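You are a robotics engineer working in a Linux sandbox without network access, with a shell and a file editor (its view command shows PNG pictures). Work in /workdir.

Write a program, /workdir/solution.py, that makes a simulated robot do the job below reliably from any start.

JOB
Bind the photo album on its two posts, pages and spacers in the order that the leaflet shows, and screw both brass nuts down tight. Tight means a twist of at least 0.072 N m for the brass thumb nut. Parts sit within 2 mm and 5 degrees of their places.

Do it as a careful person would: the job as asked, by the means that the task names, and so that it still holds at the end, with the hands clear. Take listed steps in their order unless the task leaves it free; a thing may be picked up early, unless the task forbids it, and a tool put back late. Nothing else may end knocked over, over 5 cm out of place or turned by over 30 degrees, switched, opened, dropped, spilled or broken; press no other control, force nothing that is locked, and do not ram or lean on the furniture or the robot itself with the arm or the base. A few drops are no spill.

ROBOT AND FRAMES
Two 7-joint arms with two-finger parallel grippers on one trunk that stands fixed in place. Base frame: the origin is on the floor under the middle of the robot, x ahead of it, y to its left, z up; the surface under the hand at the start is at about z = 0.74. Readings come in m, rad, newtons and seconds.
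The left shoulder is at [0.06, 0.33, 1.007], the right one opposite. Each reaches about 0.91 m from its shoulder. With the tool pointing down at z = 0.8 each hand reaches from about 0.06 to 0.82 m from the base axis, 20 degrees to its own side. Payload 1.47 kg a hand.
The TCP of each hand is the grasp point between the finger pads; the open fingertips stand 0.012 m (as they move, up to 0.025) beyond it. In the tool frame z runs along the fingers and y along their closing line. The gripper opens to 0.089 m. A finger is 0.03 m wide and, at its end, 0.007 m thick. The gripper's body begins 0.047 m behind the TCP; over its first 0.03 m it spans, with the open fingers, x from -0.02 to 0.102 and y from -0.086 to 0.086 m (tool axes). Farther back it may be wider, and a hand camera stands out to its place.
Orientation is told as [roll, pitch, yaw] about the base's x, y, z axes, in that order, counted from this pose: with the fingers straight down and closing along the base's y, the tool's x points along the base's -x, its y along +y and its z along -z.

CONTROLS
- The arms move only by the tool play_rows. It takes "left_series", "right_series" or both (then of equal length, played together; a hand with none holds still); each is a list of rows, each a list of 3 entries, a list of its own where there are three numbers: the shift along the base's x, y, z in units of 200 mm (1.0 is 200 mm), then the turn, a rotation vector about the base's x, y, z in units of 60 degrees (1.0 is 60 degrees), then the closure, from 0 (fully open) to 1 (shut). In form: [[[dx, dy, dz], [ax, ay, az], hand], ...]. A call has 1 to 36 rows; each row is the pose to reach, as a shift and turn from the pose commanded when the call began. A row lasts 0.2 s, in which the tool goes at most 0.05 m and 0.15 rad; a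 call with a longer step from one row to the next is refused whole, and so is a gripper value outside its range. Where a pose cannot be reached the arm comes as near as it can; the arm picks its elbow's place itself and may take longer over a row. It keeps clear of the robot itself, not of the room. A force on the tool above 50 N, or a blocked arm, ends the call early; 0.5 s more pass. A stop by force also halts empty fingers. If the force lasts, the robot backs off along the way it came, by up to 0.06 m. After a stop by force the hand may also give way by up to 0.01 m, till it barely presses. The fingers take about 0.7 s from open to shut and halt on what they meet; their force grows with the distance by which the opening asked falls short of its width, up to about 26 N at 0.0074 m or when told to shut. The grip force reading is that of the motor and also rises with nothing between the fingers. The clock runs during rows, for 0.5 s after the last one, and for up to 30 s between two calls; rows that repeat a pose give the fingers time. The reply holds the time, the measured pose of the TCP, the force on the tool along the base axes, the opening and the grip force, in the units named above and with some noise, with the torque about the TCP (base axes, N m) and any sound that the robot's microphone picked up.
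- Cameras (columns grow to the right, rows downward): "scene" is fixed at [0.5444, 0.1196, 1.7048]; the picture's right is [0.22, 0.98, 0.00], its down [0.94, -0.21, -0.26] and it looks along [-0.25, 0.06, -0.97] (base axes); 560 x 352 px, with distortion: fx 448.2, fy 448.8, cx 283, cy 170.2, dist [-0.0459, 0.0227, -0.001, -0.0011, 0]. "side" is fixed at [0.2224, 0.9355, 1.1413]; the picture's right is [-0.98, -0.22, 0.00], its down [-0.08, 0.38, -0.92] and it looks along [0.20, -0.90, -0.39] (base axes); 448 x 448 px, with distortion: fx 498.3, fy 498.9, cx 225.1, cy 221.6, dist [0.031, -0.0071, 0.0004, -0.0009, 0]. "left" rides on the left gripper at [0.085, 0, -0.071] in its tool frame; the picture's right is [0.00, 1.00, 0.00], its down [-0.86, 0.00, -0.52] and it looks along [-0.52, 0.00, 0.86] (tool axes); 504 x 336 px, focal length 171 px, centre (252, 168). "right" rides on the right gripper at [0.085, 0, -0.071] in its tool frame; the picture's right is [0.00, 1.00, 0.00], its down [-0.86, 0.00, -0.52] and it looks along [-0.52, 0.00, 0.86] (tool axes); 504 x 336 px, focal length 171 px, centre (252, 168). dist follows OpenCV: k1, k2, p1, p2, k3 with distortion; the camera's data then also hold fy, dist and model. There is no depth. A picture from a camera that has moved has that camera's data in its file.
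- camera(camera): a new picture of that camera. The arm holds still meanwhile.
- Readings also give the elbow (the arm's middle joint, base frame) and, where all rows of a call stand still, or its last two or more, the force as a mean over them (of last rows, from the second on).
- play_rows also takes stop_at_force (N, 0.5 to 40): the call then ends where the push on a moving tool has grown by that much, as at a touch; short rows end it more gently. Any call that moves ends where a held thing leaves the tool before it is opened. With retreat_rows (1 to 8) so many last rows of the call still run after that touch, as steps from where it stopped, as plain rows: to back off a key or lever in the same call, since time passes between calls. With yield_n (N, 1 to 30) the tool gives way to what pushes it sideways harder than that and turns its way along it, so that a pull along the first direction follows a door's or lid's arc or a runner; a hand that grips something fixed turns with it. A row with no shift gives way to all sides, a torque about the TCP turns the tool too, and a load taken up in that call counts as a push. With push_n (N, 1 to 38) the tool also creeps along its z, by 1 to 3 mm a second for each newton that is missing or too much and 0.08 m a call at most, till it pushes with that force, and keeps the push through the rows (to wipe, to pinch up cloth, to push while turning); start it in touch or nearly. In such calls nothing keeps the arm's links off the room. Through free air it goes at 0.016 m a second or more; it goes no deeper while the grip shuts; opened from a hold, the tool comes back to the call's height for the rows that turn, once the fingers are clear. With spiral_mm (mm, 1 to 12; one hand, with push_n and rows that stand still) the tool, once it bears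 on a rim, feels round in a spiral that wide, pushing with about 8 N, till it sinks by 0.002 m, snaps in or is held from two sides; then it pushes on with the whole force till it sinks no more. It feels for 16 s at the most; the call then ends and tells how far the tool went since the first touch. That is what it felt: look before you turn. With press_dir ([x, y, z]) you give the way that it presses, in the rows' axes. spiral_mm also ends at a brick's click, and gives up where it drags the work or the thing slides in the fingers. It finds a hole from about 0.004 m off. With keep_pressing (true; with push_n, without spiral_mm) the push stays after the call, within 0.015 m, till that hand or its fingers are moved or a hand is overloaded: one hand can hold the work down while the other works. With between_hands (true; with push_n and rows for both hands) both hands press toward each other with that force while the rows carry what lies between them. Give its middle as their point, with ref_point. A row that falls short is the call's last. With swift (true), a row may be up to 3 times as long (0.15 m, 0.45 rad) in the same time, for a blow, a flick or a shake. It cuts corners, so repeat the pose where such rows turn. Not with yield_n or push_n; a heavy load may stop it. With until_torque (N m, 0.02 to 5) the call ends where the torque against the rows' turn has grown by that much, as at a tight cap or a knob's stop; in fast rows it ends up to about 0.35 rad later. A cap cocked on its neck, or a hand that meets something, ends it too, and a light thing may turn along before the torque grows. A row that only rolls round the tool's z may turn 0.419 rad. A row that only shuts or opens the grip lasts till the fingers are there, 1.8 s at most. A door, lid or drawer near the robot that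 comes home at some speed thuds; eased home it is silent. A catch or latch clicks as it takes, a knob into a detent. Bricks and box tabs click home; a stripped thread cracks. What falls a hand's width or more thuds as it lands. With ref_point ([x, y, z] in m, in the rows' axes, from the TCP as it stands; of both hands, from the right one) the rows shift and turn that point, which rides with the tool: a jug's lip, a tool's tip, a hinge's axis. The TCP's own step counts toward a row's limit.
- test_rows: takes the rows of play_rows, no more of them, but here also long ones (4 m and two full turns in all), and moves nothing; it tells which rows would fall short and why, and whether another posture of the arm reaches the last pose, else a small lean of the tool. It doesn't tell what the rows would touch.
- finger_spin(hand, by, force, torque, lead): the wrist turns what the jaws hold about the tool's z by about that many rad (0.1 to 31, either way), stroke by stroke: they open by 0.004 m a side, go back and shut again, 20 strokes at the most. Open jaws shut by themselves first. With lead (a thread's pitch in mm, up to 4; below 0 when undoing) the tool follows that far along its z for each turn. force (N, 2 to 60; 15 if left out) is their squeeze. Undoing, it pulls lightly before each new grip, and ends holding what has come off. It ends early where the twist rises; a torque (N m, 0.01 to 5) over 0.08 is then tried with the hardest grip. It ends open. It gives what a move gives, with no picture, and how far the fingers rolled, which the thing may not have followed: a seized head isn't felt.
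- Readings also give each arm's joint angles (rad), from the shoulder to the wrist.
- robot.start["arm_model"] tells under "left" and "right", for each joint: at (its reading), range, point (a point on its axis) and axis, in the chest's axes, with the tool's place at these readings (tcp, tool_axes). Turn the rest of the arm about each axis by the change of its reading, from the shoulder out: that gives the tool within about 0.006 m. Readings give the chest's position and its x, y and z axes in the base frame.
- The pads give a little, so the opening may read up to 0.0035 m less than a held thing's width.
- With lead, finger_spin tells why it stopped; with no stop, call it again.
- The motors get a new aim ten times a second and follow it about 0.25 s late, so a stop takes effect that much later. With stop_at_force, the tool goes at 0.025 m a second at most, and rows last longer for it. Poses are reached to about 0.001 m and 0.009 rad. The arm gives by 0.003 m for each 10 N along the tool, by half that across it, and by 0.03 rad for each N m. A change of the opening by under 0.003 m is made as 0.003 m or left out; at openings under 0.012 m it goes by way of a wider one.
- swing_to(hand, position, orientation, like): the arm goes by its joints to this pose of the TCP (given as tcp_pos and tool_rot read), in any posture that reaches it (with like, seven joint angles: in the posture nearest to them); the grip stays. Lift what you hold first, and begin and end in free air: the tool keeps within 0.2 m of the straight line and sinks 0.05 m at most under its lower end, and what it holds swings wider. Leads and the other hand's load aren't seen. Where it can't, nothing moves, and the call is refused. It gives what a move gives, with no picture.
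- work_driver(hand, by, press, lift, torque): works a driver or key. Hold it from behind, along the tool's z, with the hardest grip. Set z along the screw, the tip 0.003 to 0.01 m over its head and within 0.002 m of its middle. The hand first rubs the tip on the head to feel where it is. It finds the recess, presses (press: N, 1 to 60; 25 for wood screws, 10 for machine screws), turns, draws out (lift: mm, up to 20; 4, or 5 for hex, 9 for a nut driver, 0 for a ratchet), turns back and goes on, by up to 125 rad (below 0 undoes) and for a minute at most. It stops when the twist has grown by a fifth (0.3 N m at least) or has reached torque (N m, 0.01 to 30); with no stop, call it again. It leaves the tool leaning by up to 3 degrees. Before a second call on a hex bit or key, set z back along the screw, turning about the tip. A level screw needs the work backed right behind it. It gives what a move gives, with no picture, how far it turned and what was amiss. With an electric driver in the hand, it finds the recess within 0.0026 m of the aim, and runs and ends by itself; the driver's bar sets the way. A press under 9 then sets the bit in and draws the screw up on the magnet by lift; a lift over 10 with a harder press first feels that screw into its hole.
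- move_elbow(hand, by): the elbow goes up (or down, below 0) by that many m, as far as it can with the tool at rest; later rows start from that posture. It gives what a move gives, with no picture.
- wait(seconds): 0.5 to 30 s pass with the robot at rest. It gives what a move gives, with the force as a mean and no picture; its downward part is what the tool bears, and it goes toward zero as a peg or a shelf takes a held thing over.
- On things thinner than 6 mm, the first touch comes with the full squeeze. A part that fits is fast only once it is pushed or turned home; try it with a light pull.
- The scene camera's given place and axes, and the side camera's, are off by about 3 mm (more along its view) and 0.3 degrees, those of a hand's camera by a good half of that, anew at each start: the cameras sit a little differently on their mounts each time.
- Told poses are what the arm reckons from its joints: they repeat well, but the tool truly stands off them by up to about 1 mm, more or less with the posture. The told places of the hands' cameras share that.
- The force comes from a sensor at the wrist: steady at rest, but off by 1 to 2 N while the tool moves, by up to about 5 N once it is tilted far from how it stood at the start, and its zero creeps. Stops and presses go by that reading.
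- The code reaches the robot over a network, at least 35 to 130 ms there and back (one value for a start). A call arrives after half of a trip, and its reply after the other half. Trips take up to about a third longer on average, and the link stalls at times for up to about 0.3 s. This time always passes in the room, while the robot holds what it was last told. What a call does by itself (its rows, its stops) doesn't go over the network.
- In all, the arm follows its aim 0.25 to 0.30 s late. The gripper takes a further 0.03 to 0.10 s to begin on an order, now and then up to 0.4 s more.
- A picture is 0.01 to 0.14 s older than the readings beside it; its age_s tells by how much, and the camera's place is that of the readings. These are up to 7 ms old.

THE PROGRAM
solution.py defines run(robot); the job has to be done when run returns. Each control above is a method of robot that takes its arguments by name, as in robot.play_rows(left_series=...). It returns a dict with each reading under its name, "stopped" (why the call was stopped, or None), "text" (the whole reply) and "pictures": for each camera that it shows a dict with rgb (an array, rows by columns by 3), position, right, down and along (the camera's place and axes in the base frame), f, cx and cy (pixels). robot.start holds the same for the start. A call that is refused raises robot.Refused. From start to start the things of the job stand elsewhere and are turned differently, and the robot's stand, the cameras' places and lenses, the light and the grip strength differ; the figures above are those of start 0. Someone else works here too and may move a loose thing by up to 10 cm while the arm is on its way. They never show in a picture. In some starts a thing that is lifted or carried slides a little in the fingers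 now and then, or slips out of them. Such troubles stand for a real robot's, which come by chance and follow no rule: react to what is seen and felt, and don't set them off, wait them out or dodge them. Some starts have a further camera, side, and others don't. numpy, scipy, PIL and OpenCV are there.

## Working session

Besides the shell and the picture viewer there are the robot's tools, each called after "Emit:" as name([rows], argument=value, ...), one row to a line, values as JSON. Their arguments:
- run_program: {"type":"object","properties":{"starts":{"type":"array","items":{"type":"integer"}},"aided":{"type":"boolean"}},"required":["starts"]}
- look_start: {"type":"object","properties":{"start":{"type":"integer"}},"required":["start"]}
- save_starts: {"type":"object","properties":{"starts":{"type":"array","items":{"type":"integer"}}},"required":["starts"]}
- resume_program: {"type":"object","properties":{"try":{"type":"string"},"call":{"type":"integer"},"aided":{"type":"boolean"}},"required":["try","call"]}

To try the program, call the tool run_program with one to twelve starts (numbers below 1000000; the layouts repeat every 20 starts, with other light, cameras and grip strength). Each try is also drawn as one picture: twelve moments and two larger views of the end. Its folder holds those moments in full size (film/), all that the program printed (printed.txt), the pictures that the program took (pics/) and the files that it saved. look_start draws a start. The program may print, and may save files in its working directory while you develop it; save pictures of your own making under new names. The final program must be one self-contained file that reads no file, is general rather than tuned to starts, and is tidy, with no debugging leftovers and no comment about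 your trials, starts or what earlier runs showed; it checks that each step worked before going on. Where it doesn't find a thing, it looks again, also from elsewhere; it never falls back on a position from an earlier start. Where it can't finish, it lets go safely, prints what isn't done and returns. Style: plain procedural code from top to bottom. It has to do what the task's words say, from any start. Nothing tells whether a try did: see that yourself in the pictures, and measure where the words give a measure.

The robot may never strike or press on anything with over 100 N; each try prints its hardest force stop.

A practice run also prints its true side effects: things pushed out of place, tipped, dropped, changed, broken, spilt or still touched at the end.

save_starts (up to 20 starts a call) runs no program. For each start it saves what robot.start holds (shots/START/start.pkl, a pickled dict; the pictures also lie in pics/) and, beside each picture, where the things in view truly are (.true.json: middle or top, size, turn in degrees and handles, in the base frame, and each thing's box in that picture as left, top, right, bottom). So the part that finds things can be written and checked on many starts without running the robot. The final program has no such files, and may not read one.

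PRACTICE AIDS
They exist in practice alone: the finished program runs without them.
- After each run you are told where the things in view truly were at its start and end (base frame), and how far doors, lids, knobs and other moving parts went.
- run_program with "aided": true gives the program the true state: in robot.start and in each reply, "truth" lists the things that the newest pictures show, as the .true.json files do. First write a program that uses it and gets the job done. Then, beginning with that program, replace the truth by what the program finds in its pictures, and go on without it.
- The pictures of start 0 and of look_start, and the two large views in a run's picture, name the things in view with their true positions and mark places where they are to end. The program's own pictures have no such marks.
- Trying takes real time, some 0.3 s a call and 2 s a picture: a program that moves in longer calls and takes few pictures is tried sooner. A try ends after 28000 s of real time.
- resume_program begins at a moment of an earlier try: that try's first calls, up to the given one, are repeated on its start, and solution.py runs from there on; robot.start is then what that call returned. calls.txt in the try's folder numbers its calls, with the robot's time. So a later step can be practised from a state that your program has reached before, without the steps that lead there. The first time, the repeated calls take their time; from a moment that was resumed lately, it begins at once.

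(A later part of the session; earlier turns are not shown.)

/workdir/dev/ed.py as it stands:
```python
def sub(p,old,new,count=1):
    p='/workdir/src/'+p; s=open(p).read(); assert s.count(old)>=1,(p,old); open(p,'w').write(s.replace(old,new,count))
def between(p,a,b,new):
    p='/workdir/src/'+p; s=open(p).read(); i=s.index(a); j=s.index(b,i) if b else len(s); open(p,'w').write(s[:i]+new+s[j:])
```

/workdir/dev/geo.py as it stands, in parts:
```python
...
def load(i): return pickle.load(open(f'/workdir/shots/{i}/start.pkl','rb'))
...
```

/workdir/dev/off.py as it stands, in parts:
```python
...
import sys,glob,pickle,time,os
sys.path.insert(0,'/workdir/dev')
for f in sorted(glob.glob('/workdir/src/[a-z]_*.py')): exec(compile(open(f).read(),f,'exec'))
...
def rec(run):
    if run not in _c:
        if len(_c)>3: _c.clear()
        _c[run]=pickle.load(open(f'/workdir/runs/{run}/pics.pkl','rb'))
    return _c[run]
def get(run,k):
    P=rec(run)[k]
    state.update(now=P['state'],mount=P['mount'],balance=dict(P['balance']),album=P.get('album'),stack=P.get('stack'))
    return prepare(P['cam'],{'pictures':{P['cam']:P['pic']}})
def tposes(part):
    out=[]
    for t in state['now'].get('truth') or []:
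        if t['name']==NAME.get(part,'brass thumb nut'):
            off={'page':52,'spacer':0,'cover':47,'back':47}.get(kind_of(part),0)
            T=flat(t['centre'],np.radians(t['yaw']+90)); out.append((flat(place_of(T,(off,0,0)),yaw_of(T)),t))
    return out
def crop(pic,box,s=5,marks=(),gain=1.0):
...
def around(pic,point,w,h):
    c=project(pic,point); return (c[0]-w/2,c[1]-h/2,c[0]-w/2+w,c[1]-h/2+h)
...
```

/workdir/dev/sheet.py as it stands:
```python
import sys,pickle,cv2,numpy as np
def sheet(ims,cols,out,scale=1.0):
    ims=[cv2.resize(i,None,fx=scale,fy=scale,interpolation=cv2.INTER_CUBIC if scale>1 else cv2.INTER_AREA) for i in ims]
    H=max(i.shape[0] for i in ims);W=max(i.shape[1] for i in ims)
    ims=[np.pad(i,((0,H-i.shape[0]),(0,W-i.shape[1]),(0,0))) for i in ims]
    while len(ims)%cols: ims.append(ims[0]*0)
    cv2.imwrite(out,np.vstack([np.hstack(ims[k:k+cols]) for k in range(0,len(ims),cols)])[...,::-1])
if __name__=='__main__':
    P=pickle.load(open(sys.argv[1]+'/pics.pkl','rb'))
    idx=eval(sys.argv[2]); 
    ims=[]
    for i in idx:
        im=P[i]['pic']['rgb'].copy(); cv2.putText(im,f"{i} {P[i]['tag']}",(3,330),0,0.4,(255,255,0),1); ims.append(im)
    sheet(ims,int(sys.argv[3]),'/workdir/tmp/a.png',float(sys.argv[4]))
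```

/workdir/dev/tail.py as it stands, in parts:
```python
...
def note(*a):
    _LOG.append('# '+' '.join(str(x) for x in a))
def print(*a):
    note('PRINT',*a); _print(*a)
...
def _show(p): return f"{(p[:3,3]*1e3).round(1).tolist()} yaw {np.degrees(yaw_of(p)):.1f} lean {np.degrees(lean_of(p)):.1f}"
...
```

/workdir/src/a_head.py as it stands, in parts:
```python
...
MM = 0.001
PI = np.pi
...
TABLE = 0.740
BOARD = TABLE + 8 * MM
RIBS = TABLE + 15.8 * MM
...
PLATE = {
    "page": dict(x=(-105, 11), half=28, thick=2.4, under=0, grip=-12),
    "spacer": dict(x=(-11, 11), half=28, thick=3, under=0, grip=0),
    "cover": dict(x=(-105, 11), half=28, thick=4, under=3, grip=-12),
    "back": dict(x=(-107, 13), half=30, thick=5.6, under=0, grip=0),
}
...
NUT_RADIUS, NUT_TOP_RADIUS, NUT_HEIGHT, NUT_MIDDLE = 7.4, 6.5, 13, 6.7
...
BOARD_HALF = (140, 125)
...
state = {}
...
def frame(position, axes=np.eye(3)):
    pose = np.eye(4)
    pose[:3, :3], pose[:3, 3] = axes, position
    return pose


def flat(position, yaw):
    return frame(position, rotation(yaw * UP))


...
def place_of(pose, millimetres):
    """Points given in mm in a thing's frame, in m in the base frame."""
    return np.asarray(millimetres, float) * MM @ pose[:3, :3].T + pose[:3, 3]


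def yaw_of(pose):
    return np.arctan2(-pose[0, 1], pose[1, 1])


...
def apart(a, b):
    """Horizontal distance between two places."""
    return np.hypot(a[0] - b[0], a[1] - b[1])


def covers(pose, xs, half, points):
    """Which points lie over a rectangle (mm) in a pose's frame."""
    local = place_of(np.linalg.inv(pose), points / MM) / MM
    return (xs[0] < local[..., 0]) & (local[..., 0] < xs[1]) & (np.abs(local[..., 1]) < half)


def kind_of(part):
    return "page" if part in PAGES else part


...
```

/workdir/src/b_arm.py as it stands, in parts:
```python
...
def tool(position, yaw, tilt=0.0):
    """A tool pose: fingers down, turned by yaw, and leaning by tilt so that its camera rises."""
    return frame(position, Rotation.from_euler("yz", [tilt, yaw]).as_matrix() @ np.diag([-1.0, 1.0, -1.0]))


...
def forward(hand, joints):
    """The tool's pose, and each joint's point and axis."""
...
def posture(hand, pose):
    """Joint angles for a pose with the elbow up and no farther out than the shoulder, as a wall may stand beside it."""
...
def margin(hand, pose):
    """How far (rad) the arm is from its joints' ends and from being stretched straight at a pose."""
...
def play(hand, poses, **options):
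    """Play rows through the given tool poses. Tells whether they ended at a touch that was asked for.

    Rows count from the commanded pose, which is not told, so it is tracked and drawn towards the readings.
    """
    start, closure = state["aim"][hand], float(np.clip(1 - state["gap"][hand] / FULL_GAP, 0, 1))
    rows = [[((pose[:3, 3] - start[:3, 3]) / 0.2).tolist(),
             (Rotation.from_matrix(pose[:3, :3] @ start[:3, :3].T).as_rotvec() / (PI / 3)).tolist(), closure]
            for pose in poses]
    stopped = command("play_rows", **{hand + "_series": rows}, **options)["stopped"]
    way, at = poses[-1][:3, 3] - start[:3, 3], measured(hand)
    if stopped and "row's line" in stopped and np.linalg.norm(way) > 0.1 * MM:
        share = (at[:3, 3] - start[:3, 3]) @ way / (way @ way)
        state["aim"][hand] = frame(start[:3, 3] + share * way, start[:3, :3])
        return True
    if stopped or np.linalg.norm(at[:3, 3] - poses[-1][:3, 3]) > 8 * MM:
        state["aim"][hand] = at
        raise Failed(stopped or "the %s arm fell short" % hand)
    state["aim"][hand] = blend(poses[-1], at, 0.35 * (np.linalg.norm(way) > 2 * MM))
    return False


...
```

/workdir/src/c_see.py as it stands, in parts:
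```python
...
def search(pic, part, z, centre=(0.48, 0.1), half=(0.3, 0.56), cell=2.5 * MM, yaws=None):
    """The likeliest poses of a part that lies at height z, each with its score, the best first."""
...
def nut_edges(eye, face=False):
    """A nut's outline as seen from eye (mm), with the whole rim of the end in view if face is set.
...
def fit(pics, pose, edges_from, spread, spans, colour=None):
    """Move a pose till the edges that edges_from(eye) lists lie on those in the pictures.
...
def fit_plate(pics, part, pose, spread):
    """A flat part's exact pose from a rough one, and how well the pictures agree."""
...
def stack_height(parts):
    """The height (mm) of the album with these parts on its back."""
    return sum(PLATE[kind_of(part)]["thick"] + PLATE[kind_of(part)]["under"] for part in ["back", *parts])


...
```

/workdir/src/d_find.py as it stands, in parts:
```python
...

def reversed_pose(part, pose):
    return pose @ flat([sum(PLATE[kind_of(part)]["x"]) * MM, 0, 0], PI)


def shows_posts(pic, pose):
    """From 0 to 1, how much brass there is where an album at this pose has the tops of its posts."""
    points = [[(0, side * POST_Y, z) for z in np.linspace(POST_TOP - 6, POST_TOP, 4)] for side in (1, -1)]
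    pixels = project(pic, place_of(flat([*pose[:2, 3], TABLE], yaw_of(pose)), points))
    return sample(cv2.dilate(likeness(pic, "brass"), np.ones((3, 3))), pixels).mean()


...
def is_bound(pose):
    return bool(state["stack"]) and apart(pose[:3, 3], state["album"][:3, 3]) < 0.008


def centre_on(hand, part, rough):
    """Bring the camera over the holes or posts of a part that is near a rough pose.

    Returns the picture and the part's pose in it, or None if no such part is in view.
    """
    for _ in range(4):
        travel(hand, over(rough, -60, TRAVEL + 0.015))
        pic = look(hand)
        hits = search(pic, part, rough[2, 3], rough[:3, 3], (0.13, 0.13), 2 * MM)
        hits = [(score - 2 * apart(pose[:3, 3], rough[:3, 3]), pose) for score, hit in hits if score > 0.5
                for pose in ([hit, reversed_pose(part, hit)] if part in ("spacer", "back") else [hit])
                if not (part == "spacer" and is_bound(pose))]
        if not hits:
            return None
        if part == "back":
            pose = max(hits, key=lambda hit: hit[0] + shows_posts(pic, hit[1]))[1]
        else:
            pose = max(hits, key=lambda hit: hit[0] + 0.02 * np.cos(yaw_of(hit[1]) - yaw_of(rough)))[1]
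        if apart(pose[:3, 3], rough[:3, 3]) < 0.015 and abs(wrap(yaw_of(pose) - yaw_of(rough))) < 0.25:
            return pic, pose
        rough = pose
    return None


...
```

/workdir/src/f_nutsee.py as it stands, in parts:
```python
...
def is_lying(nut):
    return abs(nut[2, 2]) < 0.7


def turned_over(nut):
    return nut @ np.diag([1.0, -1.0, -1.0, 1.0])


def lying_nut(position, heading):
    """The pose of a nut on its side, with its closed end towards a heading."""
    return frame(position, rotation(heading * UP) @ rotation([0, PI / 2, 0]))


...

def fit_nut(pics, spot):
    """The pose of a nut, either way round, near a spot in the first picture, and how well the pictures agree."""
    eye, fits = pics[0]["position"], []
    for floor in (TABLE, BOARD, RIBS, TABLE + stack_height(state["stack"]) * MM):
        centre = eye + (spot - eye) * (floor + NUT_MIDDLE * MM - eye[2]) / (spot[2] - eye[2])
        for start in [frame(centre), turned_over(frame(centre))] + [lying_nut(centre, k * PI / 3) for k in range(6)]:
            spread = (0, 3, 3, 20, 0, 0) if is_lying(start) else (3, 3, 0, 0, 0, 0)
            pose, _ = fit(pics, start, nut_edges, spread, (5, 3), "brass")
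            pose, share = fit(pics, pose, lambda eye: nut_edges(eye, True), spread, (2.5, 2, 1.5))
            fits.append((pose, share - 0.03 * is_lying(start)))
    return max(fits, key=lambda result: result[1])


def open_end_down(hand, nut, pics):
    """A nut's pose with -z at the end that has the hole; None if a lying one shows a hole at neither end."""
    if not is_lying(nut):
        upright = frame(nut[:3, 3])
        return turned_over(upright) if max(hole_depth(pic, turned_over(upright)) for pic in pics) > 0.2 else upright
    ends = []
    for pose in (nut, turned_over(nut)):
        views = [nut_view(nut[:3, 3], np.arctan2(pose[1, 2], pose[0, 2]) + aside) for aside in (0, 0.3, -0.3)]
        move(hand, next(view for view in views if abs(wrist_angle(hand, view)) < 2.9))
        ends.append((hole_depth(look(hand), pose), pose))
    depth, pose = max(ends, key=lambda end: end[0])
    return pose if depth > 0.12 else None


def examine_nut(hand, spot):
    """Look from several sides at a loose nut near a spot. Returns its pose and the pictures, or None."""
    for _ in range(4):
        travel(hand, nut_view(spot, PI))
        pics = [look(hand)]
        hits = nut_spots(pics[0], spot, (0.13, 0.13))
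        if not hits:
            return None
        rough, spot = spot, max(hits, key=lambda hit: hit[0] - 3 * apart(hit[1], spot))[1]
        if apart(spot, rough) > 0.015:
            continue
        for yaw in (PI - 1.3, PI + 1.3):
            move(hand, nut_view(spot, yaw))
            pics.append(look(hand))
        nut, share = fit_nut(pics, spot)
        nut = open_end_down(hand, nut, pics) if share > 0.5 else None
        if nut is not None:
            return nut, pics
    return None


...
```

```bash
cd /workdir && grep -n -E "^# (fit_nut|examine_nut|pick_nut|hole_depth|loose_nuts|PRINT|grasp \[.*FAILED)|set_gap<grasp<pick_nut|lower<set_nut_down|lower<grasp<pick_nut" runs/025_start19/log.txt | cut -c1-250 | sed -E 's/play_rows //; s/ T\[[^]]*\]//; s/<fetch_nut<add_nut//'
```

```text
360:# loose_nuts [] -> ([0.3465, -0.157, 0.75], [0.294, -0.232, 0.75], [0.4455, -0.139, 0.75])
368:# fit_nut [] -> ([348.3, -151.5, 754.7] yaw 0.0 lean 0.0, 0.6929) | true [349.0, -151.0, 754.0] yaw -136.0 lean 0.0 tilt 0
369:# hole_depth [] -> -0.01799
370:# hole_depth [] -> -0.03477
371:# hole_depth [] -> 0.004486
372:# examine_nut ['right'] -> ([348.3, -151.5, 754.7] yaw -0.0 lean 0.0, (pic, pic, pic)) | true [349.0, -151.0, 754.0] yaw -136.0 lean 0.0 tilt 0
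375:247 t332.0 move<lower<grasp<pick_nut {'stop_at_force': 3.0} R p[348.2, -151.3, 775.3] r[0.0, -0.002, -3.141] F[0.5, 0.0, 0.0] w23.1 g0.0 j3=0.36 j7=0.54 E[0.0, 0.4, -0.4]
376:248 t333.4 set_gap<grasp<pick_nut  R p[348.2, -151.2, 775.3] r[0.0, -0.002, -3.141] F[0.5, -0.1, -0.1] w17.2 g0.1 j3=0.36 j7=0.54 E[0.0, 0.4, -0.2]
377:249 t334.9 set_gap<grasp<pick_nut  R p[348.2, -151.2, 775.3] r[0.0, -0.002, -3.141] F[0.5, -0.2, -0.4] w14.9 g15.0 j3=0.36 j7=0.54 E[0.0, 0.4, -0.2]
379:# pick_nut ['right'] -> [0.2, 0.3, 20.6] yaw -180.0 lean 0.1 | true [292.0, -232.0, 746.0] yaw 124.0 lean 0.0 tilt 180
429:# fit_nut [] -> ([290.9, -232.7, 746.7] yaw -180.0 lean 0.0, 0.8074) | true [292.0, -232.0, 746.0] yaw 124.0 lean 0.0 tilt 180
430:# hole_depth [] -> 0.7396
431:# hole_depth [] -> 0.7273
432:# hole_depth [] -> 0.6767
433:# examine_nut ['right'] -> ([290.9, -232.7, 746.7] yaw -180.0 lean 0.0, (pic, pic, pic)) | true [292.0, -232.0, 746.0] yaw 124.0 lean 0.0 tilt 180
436:284 t538.2 move<lower<grasp<pick_nut {'stop_at_force': 3.0} R p[291.4, -225.0, 772.6] r[0.0, 0.002, -1.573] F[0.5, 0.3, 0.5] w23.8 g0.0 j3=0.16 j7=-1.22 STOP:stopped in row 9 (right hand): the for
438:286 t540.5 set_gap<grasp<pick_nut  R p[291.3, -224.9, 773.7] r[0.002, 0.0, -1.573] F[0.5, 0.1, -0.2] w17.5 g0.0 j3=0.16 j7=-1.22 E[0.4, -0.2, 0.5]
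439:287 t541.9 set_gap<grasp<pick_nut  R p[291.3, -224.9, 773.7] r[0.002, 0.0, -1.573] F[0.5, 0.2, -0.2] w14.9 g13.7 j3=0.16 j7=-1.22 E[0.4, -0.2, 0.5]
441:# pick_nut ['right'] -> [-7.8, -0.4, 27.0] yaw 89.9 lean 0.1 | true [292.0, -232.0, 747.0] yaw 123.0 lean 0.0 tilt 179
446:292 t555.5 move<lower<set_nut_down {'stop_at_force': 2} R p[304.4, -64.5, 775.1] r[-0.004, 1.082, 2.096] F[0.7, 0.6, 0.1] w13.9 g12.9 j3=0.69 j7=3.00 STOP:stopped in row 16 (right hand): the force
460:# fit_nut [] -> ([312.5, -83.2, 746.7] yaw -118.0 lean 90.0, 0.557) | true [317.0, -82.0, 757.0] yaw -46.0 lean 0.0 tilt 126
463:# hole_depth [] -> -0.1683
467:# hole_depth [] -> 0.05329
476:# fit_nut [] -> ([312.8, -83.1, 746.7] yaw -115.7 lean 90.0, 0.5685) | true [317.0, -82.0, 757.0] yaw -46.0 lean 0.0 tilt 126
479:# hole_depth [] -> -0.1814
483:# hole_depth [] -> 0.06193
492:# fit_nut [] -> ([312.3, -83.0, 746.7] yaw -180.0 lean 0.0, 0.5407) | true [317.0, -82.0, 757.0] yaw -46.0 lean 0.0 tilt 126
493:# hole_depth [] -> -0.01374
494:# hole_depth [] -> -0.1778
495:# hole_depth [] -> 0.5497
496:# examine_nut ['right'] -> ([312.3, -83.0, 746.7] yaw -180.0 lean 0.0, (pic, pic, pic)) | true [317.0, -82.0, 757.0] yaw -46.0 lean 0.0 tilt 126
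499:334 t624.3 move<lower<grasp<pick_nut {'stop_at_force': 3.0} R p[320.5, -82.6, 772.1] r[0.002, 0.0, -3.138] F[0.8, 0.1, 0.2] w23.8 g0.1 j3=0.15 j7=0.77 STOP:stopped in row 8 (right hand): the force 
501:336 t626.6 set_gap<grasp<pick_nut  R p[320.3, -82.6, 772.6] r[0.0, 0.0, 3.137] F[0.7, 0.5, 0.5] w18.2 g0.3 j3=0.15 j7=0.78 E[-0.0, 0.4, -0.1]
502:337 t628.0 set_gap<grasp<pick_nut  R p[320.3, -82.7, 772.6] r[0.002, 0.0, 3.137] F[0.5, -0.2, 0.2] w18.2 g16.7 j3=0.15 j7=0.78 E[-0.0, 0.3, -0.1]
503:# grasp ['right'] FAILED the fingers missed what they were to take
504:# pick_nut ['right'] FAILED the fingers missed what they were to take
505:# PRINT A nut: the fingers missed what they were to take.
510:342 t637.4 move<lower<set_nut_down<release_nut {'stop_at_force': 2} R p[304.5, -144.1, 772.9] r[0.0, 0.0, -3.138] F[0.3, -0.2, -0.1] w18.2 g16.9 j3=0.10 j7=0.63 STOP:stopped in row 18 (right hand): 
524:# fit_nut [] -> ([296.5, -145.3, 746.7] yaw -180.0 lean 0.0, 0.6) | true [301.0, -144.0, 757.0] yaw -45.0 lean 0.0 tilt 126
525:# hole_depth [] -> 0.005466
526:# hole_depth [] -> -0.06711
527:# hole_depth [] -> 0.3679
528:# examine_nut ['right'] -> ([296.5, -145.3, 746.7] yaw -180.0 lean 0.0, (pic, pic, pic)) | true [301.0, -144.0, 757.0] yaw -45.0 lean 0.0 tilt 126
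531:358 t662.3 move<lower<grasp<pick_nut {'stop_at_force': 3.0} R p[304.0, -145.0, 772.3] r[0.0, -0.002, -3.14] F[0.7, 0.0, 0.5] w23.8 g0.0 j3=0.69 j7=0.51 STOP:stopped in row 8 (right hand): the force o
533:360 t664.7 set_gap<grasp<pick_nut  R p[304.0, -145.3, 773.5] r[0.0, -0.002, -3.14] F[0.4, 0.0, -0.1] w18.2 g0.7 j3=0.68 j7=0.50 E[-0.5, 0.0, 0.6]
534:361 t666.0 set_gap<grasp<pick_nut  R p[304.0, -145.3, 773.5] r[0.0, -0.002, -3.14] F[0.3, 0.1, -0.2] w18.2 g17.6 j3=0.68 j7=0.50 E[-0.5, 0.0, 0.6]
535:# grasp ['right'] FAILED the fingers missed what they were to take
536:# pick_nut ['right'] FAILED the fingers missed what they were to take
537:# PRINT A nut: the fingers missed what they were to take.
542:366 t675.8 move<lower<set_nut_down<release_nut {'stop_at_force': 2} R p[304.2, -24.5, 773.4] r[0.002, 0.004, -3.141] F[0.5, 0.2, 0.4] w18.2 g17.6 j3=0.76 j7=1.11 STOP:stopped in row 18 (right hand)
556:# fit_nut [] -> ([297.0, -21.5, 754.7] yaw -78.2 lean 90.0, 0.6612) | true [298.0, -21.0, 755.0] yaw -82.0 lean 0.0 tilt 87
559:# hole_depth [] -> 0.5909
563:# hole_depth [] -> 0.01793
564:# examine_nut ['right'] -> ([297.0, -21.5, 754.7] yaw -78.2 lean 90.0, (pic, pic, pic)) | true [298.0, -21.0, 755.0] yaw -82.0 lean 0.0 tilt 87
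567:387 t707.0 move<lower<grasp<pick_nut {'stop_at_force': 3.0} R p[298.6, -30.5, 775.3] r[0.0, 0.002, 1.778] F[0.3, 0.1, -0.3] w23.8 g0.0 j3=0.12 j7=2.28 E[-0.1, -0.2, -0.4]
568:388 t708.2 set_gap<grasp<pick_nut  R p[298.6, -30.5, 775.3] r[0.0, 0.002, 1.778] F[0.4, -0.1, -0.2] w17.5 g0.0 j3=0.12 j7=2.28 E[-0.0, -0.1, -0.2]
569:389 t709.6 set_gap<grasp<pick_nut  R p[298.6, -30.5, 775.2] r[0.0, 0.002, 1.778] F[0.3, -0.1, -0.2] w14.9 g13.7 j3=0.12 j7=2.28 E[-0.0, -0.1, -0.3]
571:# pick_nut ['right'] -> [-9.1, -0.2, 20.5] yaw -179.9 lean 89.9 | true [297.0, -21.0, 755.0] yaw -81.0 lean 0.0 tilt 87
576:394 t720.1 move<lower<set_nut_down {'stop_at_force': 2} R p[304.4, -24.2, 773.7] r[-0.002, 1.08, 2.092] F[0.7, 0.8, 0.3] w14.9 g13.3 j3=0.10 j7=2.79 STOP:stopped in row 17 (right hand): the force o
590:# fit_nut [] -> ([310.7, -33.9, 754.7] yaw -175.1 lean 90.0, 0.6144) | true [310.0, -33.0, 754.0] yaw -83.0 lean 0.0 tilt 0
593:# hole_depth [] -> -0.264
597:# hole_depth [] -> -0.2469
607:# fit_nut [] -> ([310.4, -34.4, 754.7] yaw -175.8 lean 90.0, 0.6515) | true [310.0, -33.0, 754.0] yaw -83.0 lean 0.0 tilt 0
610:# hole_depth [] -> -0.2803
614:# hole_depth [] -> -0.2518
624:# fit_nut [] -> ([309.8, -34.1, 754.7] yaw 0.0 lean 0.0, 0.705) | true [310.0, -33.0, 754.0] yaw -83.0 lean 0.0 tilt 0
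625:# hole_depth [] -> -0.01575
626:# hole_depth [] -> -0.005814
627:# hole_depth [] -> -0.05623
628:# examine_nut ['right'] -> ([309.8, -34.1, 754.7] yaw -0.0 lean 0.0, (pic, pic, pic)) | true [310.0, -33.0, 754.0] yaw -83.0 lean 0.0 tilt 0
631:438 t796.3 move<lower<grasp<pick_nut {'stop_at_force': 3.0} R p[310.3, -34.2, 776.0] r[0.002, 0.002, 3.14] F[0.3, 0.2, -0.3] w23.8 g0.1 j3=0.42 j7=0.96 E[0.3, -0.1, 0.3]
632:439 t797.6 set_gap<grasp<pick_nut  R p[310.3, -34.2, 776.0] r[0.002, 0.002, 3.14] F[0.2, 0.0, -0.1] w17.5 g0.0 j3=0.42 j7=0.96 E[0.2, -0.1, 0.2]
633:440 t799.0 set_gap<grasp<pick_nut  R p[310.3, -34.2, 776.0] r[0.002, 0.002, 3.14] F[0.3, 0.1, -0.2] w14.9 g13.5 j3=0.42 j7=0.96 E[0.2, -0.1, 0.2]
635:# pick_nut ['right'] -> [-0.5, -0.1, 21.3] yaw 179.9 lean 0.2 | true [310.0, -34.0, 754.0] yaw -83.0 lean 0.0 tilt 0
833:# PRINT The album is bound and both nuts are tight.
```

```bash
cd /workdir && grep -n -E "camera|fit_nut" runs/025_start19/log.txt | sed -n '/^4[5-9][0-9]/p;/^5[89][0-9]/p' | awk '{print $1,$NF}' | tr '\n' ' '; cat > tmp/t5.py <<'EOF'
import sys; sys.path.insert(0,'dev')
from off import *
run='025_start19'
P=rec(run)
log=open(f'runs/{run}/log.txt').read().split('\n')
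ims=[]
for ln in (460,590):
    idx=[int(l.split('PIC')[1]) for l in log[ln-8:ln] if 'PIC' in l][-3:]
    for k in idx:
        pic=get(run,k); T=min(tposes('nut'),key=lambda t: apart(t[0][:3,3],pic['tool'][:3,3]))[1]
        ims.append(crop(pic,around(pic,T['centre'],60,50),5))
pic=get('025_start9',3); ims.append(cv2.resize(pic['rgb'],(375,250)))
sheet(ims,4,'tmp/a.png')
EOF
python3 tmp/t5.py
```

```text
455:301 PIC69 457:303 PIC70 459:305 PIC71 460:# 126 462:307 PIC72 466:310 PIC73 471:314 PIC74 473:316 PIC75 475:318 PIC76 476:# 126 478:320 PIC77 482:323 PIC78 487:327 PIC79 489:329 PIC80 491:331 PIC81 492:# 126 585:403 PIC90 587:405 PIC91 589:407 PIC92 590:# 0 592:409 PIC93 596:412 PIC94 
```

View /workdir/tmp/a.png

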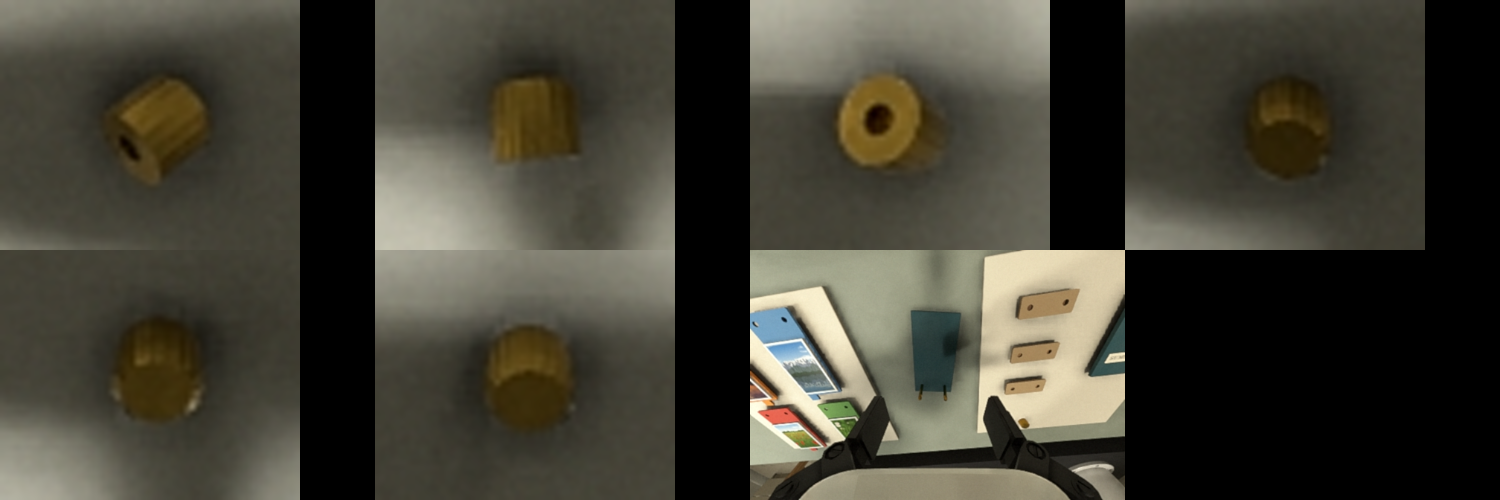

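```bash
cd /workdir && cat > tmp/t6.py <<'EOF'
import sys; sys.path.insert(0,'dev')
from off import *
for run in sorted(os.listdir('runs')):
    if not run.startswith(('020','025')) or not os.path.exists(f'runs/{run}/pics.pkl'): continue
    P=rec(run); out=run+' '
    idx=[k for k,p in enumerate(P) if 'centre_on' in p['tag'] and not p.get('stack') and p.get('album') is None][:2]
    for k in idx:
        pic=get(run,k); state['capped']=[]
        tp=tposes('back')
        if not tp: continue
        T=flat([*tp[0][0][:2,3],TABLE],yaw_of(tp[0][0]))
        hits=search(pic,'back',TABLE,T[:3,3],(0.13,0.13),2*MM)
        if not hits: continue
        h=hits[0][1]; both=sorted([h,reversed_pose('back',h)],key=lambda p: apart(p[:3,3],T[:3,3]))
        r=[fit_plate([pic],'back',p,(4,4,0,0,0,5)) for p in both]
        out+='| posts %.2f/%.2f share %.2f/%.2f '%(shows_posts(pic,both[0]),shows_posts(pic,both[1]),r[0][1],r[1][1])
    print(out)
EOF
python3 tmp/t6.py
```

```text
020_start10 
020_start11 
020_start14 
020_start16 
020_start17 
020_start18 
020_start19 
025_start10 | posts 0.52/0.00 share 0.89/0.77 
025_start12 | posts 0.93/0.00 share 0.85/0.69 | posts 1.00/0.00 share 0.91/0.77 
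025_start19 | posts 0.22/0.00 share 0.93/0.75 
025_start2 | posts 0.89/0.00 share 0.63/0.65 | posts 0.86/0.00 share 0.72/0.64 
025_start4 | posts 0.63/0.00 share 0.88/0.78 
025_start9 | posts 0.20/0.00 share 0.77/0.73 
```

```bash
cd /workdir && python3 - <<'EOF'
import sys; sys.path.insert(0,'/workdir/dev')
from ed import *
between('d_find.py','''        hits = [(score - 2 * apart(pose[:3, 3], rough[:3, 3]), pose) for score, hit in hits''','''        if apart(pose[:3, 3], rough[:3, 3]) < 0.015 and''','''        hits = [(score - 2 * apart(middle_of(part, pose), middle_of(part, rough)), pose) for score, pose in hits
                if score > 0.5 and not (part == "spacer" and is_bound(pose))]
        if not hits:
            return None
        pose = max(hits, key=lambda hit: hit[0])[1]
        if part in ("spacer", "back"):
            pose = max((pose, reversed_pose(part, pose)), key=lambda way: shows_posts(pic, way) * (part == "back")
                       + 0.02 * np.cos(yaw_of(way) - yaw_of(rough)))
''')
sub('d_find.py','''def reversed_pose(part, pose):
    return pose @ flat([sum(PLATE[kind_of(part)]["x"]) * MM, 0, 0], PI)
''','''def middle_of(part, pose):
    return place_of(pose, (np.mean(PLATE[kind_of(part)]["x"]), 0, 0))


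def reversed_pose(part, pose):
    return flat(2 * middle_of(part, pose) - pose[:3, 3], yaw_of(pose) + PI)
''')
p='f_nutsee.py'
between(p,'def fit_nut(pics, spot):','def open_end_down(','''def fit_nut(pics, spot):
    """The best standing and the best lying pose, either way round, of a nut near a spot in the first picture.

    Only those with which the pictures agree are returned, the better one first.
    """
    eye, fits = pics[0]["position"], {False: [], True: []}
    on_board = any(covers(board, (12 - BOARD_HALF[0], BOARD_HALF[0] - 12), BOARD_HALF[1] - 12, spot) for board in state["boards"])
    for floor in (TABLE, BOARD, RIBS, TABLE + stack_height(state["stack"]) * MM)[on_board:]:
        centre = eye + (spot - eye) * (floor + NUT_MIDDLE * MM - eye[2]) / (spot[2] - eye[2])
        for start in [frame(centre), turned_over(frame(centre))] + [lying_nut(centre, k * PI / 3) for k in range(6)]:
            spread = (0, 3, 3, 20, 0, 0) if is_lying(start) else (3, 3, 0, 0, 0, 0)
            pose, _ = fit(pics, start, nut_edges, spread, (5, 3), "brass")
            pose, share = fit(pics, pose, lambda eye: nut_edges(eye, True), spread, (2.5, 2, 1.5))
            fits[is_lying(start)].append((share - 0.03 * is_lying(start), pose))
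    best = sorted((max(group, key=lambda result: result[0]) for group in fits.values()), key=lambda result: -result[0])
    note("fits", [(round(share, 2), _show(pose)) for share, pose in best])
    return [pose for share, pose in best if share > max(0.45, best[0][0] - 0.15)]


''')
sub(p,'''        nut, share = fit_nut(pics, spot)
        nut = open_end_down(hand, nut, pics) if share > 0.5 else None
        if nut is not None:
            return nut, pics
''','''        for pose in fit_nut(pics, spot):
            nut = open_end_down(hand, pose, pics)
            if nut is not None:
                return nut, pics
''')
EOF
cat > tmp/t7.py <<'EOF'
import sys; sys.path.insert(0,'dev')
from off import *
s=pickle.load(open('shots/12/start.pkl','rb'))
state.update(now=s,model=s['arm_model'])
for tilt in (62,72):
  for yaw in (105,120,135,150):
    row=[]
    for bx in (0.39,0.44,0.54):
        for cby in (-0.185,-0.085,0.015):
            m=max(margin('right',tool((bx-0.085,cby+y,0.776),np.radians(yaw),np.radians(tilt))) for y in (0.02,-0.02,0.06,-0.06))
            row.append('%5.2f'%m)
    j=posture('right',tool((0.305,-0.065,0.776),np.radians(yaw),np.radians(tilt))); _,pts,_=forward('right',j)
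    print(tilt,yaw,' '.join(row),j,'wrist',pts[5].round(3).tolist())
EOF
python3 tmp/t7.py; for s in $(seq 0 19); do python3 -c "
import json,glob
for f in glob.glob('shots/$s/pics/000_scene.true.json'):
    d=json.load(open(f)); d=d if isinstance(d,list) else d.get('things',d)
    print($s,[t['centre'][:2] for t in d if t['name']=='album cover board'],end='; ')
"; done
```

```text
62 105  0.20  0.26  0.35  0.26  0.32  0.43  0.39  0.47  0.49 [ 1.19  0.67  0.    1.92 -0.56  1.55  2.82] wrist [0.234, 0.106, 0.955]
62 120  0.21  0.30  0.41  0.26  0.36  0.47  0.39  0.48  0.56 [ 1.26  0.58  0.    2.08 -0.72  1.43  2.79] wrist [0.19, 0.082, 0.955]
62 135  0.20  0.31  0.44  0.24  0.36  0.49  0.35  0.47  0.60 [ 1.32  0.49  0.    2.25 -0.9   1.31  2.79] wrist [0.156, 0.047, 0.955]
62 150  0.16  0.29  0.43  0.20  0.33  0.47  0.29  0.42  0.57 [ 1.36  0.4   0.    2.42 -1.12  1.2   2.81] wrist [0.133, 0.006, 0.955]
72 105  0.17  0.26  0.33  0.23  0.32  0.40  0.36  0.48  0.51 [ 1.22  0.81  0.    1.78 -0.58  1.72  2.83] wrist [0.228, 0.134, 0.921]
72 120  0.17  0.28  0.42  0.21  0.33  0.48  0.33  0.45  0.55 [ 1.31  0.71  0.    1.97 -0.74  1.59  2.82] wrist [0.178, 0.107, 0.921]
72 135  0.13  0.27  0.42  0.17  0.31  0.46  0.27  0.41  0.57 [ 1.38  0.62  0.    2.16 -0.92  1.47  2.84] wrist [0.139, 0.069, 0.921]
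72 150  0.07  0.22  0.38  0.10  0.25  0.42  0.18  0.33  0.50 [ 1.43  0.53  0.    2.34 -1.13  1.36  2.89] wrist [0.112, 0.025, 0.922]
0 [[0.39, -0.035]]; 1 [[0.446, -0.137]]; 2 [[0.49, -0.085]]; 3 [[0.407, -0.036]]; 4 [[0.554, -0.086]]; 5 [[0.446, -0.039]]; 6 [[0.39, -0.035]]; 7 [[0.491, -0.086]]; 8 [[0.49, -0.035]]; 9 [[0.44, -0.135]]; 10 [[0.44, -0.135]]; 11 [[0.49, -0.035]]; 12 [[0.538, 0.011]]; 13 [[0.49, -0.135]]; 14 [[0.44, -0.185]]; 15 [[0.44, -0.085]]; 16 [[0.49, -0.085]]; 17 [[0.39, -0.185]]; 18 [[0.499, -0.04]]; 19 [[0.39, -0.085]]; 
```

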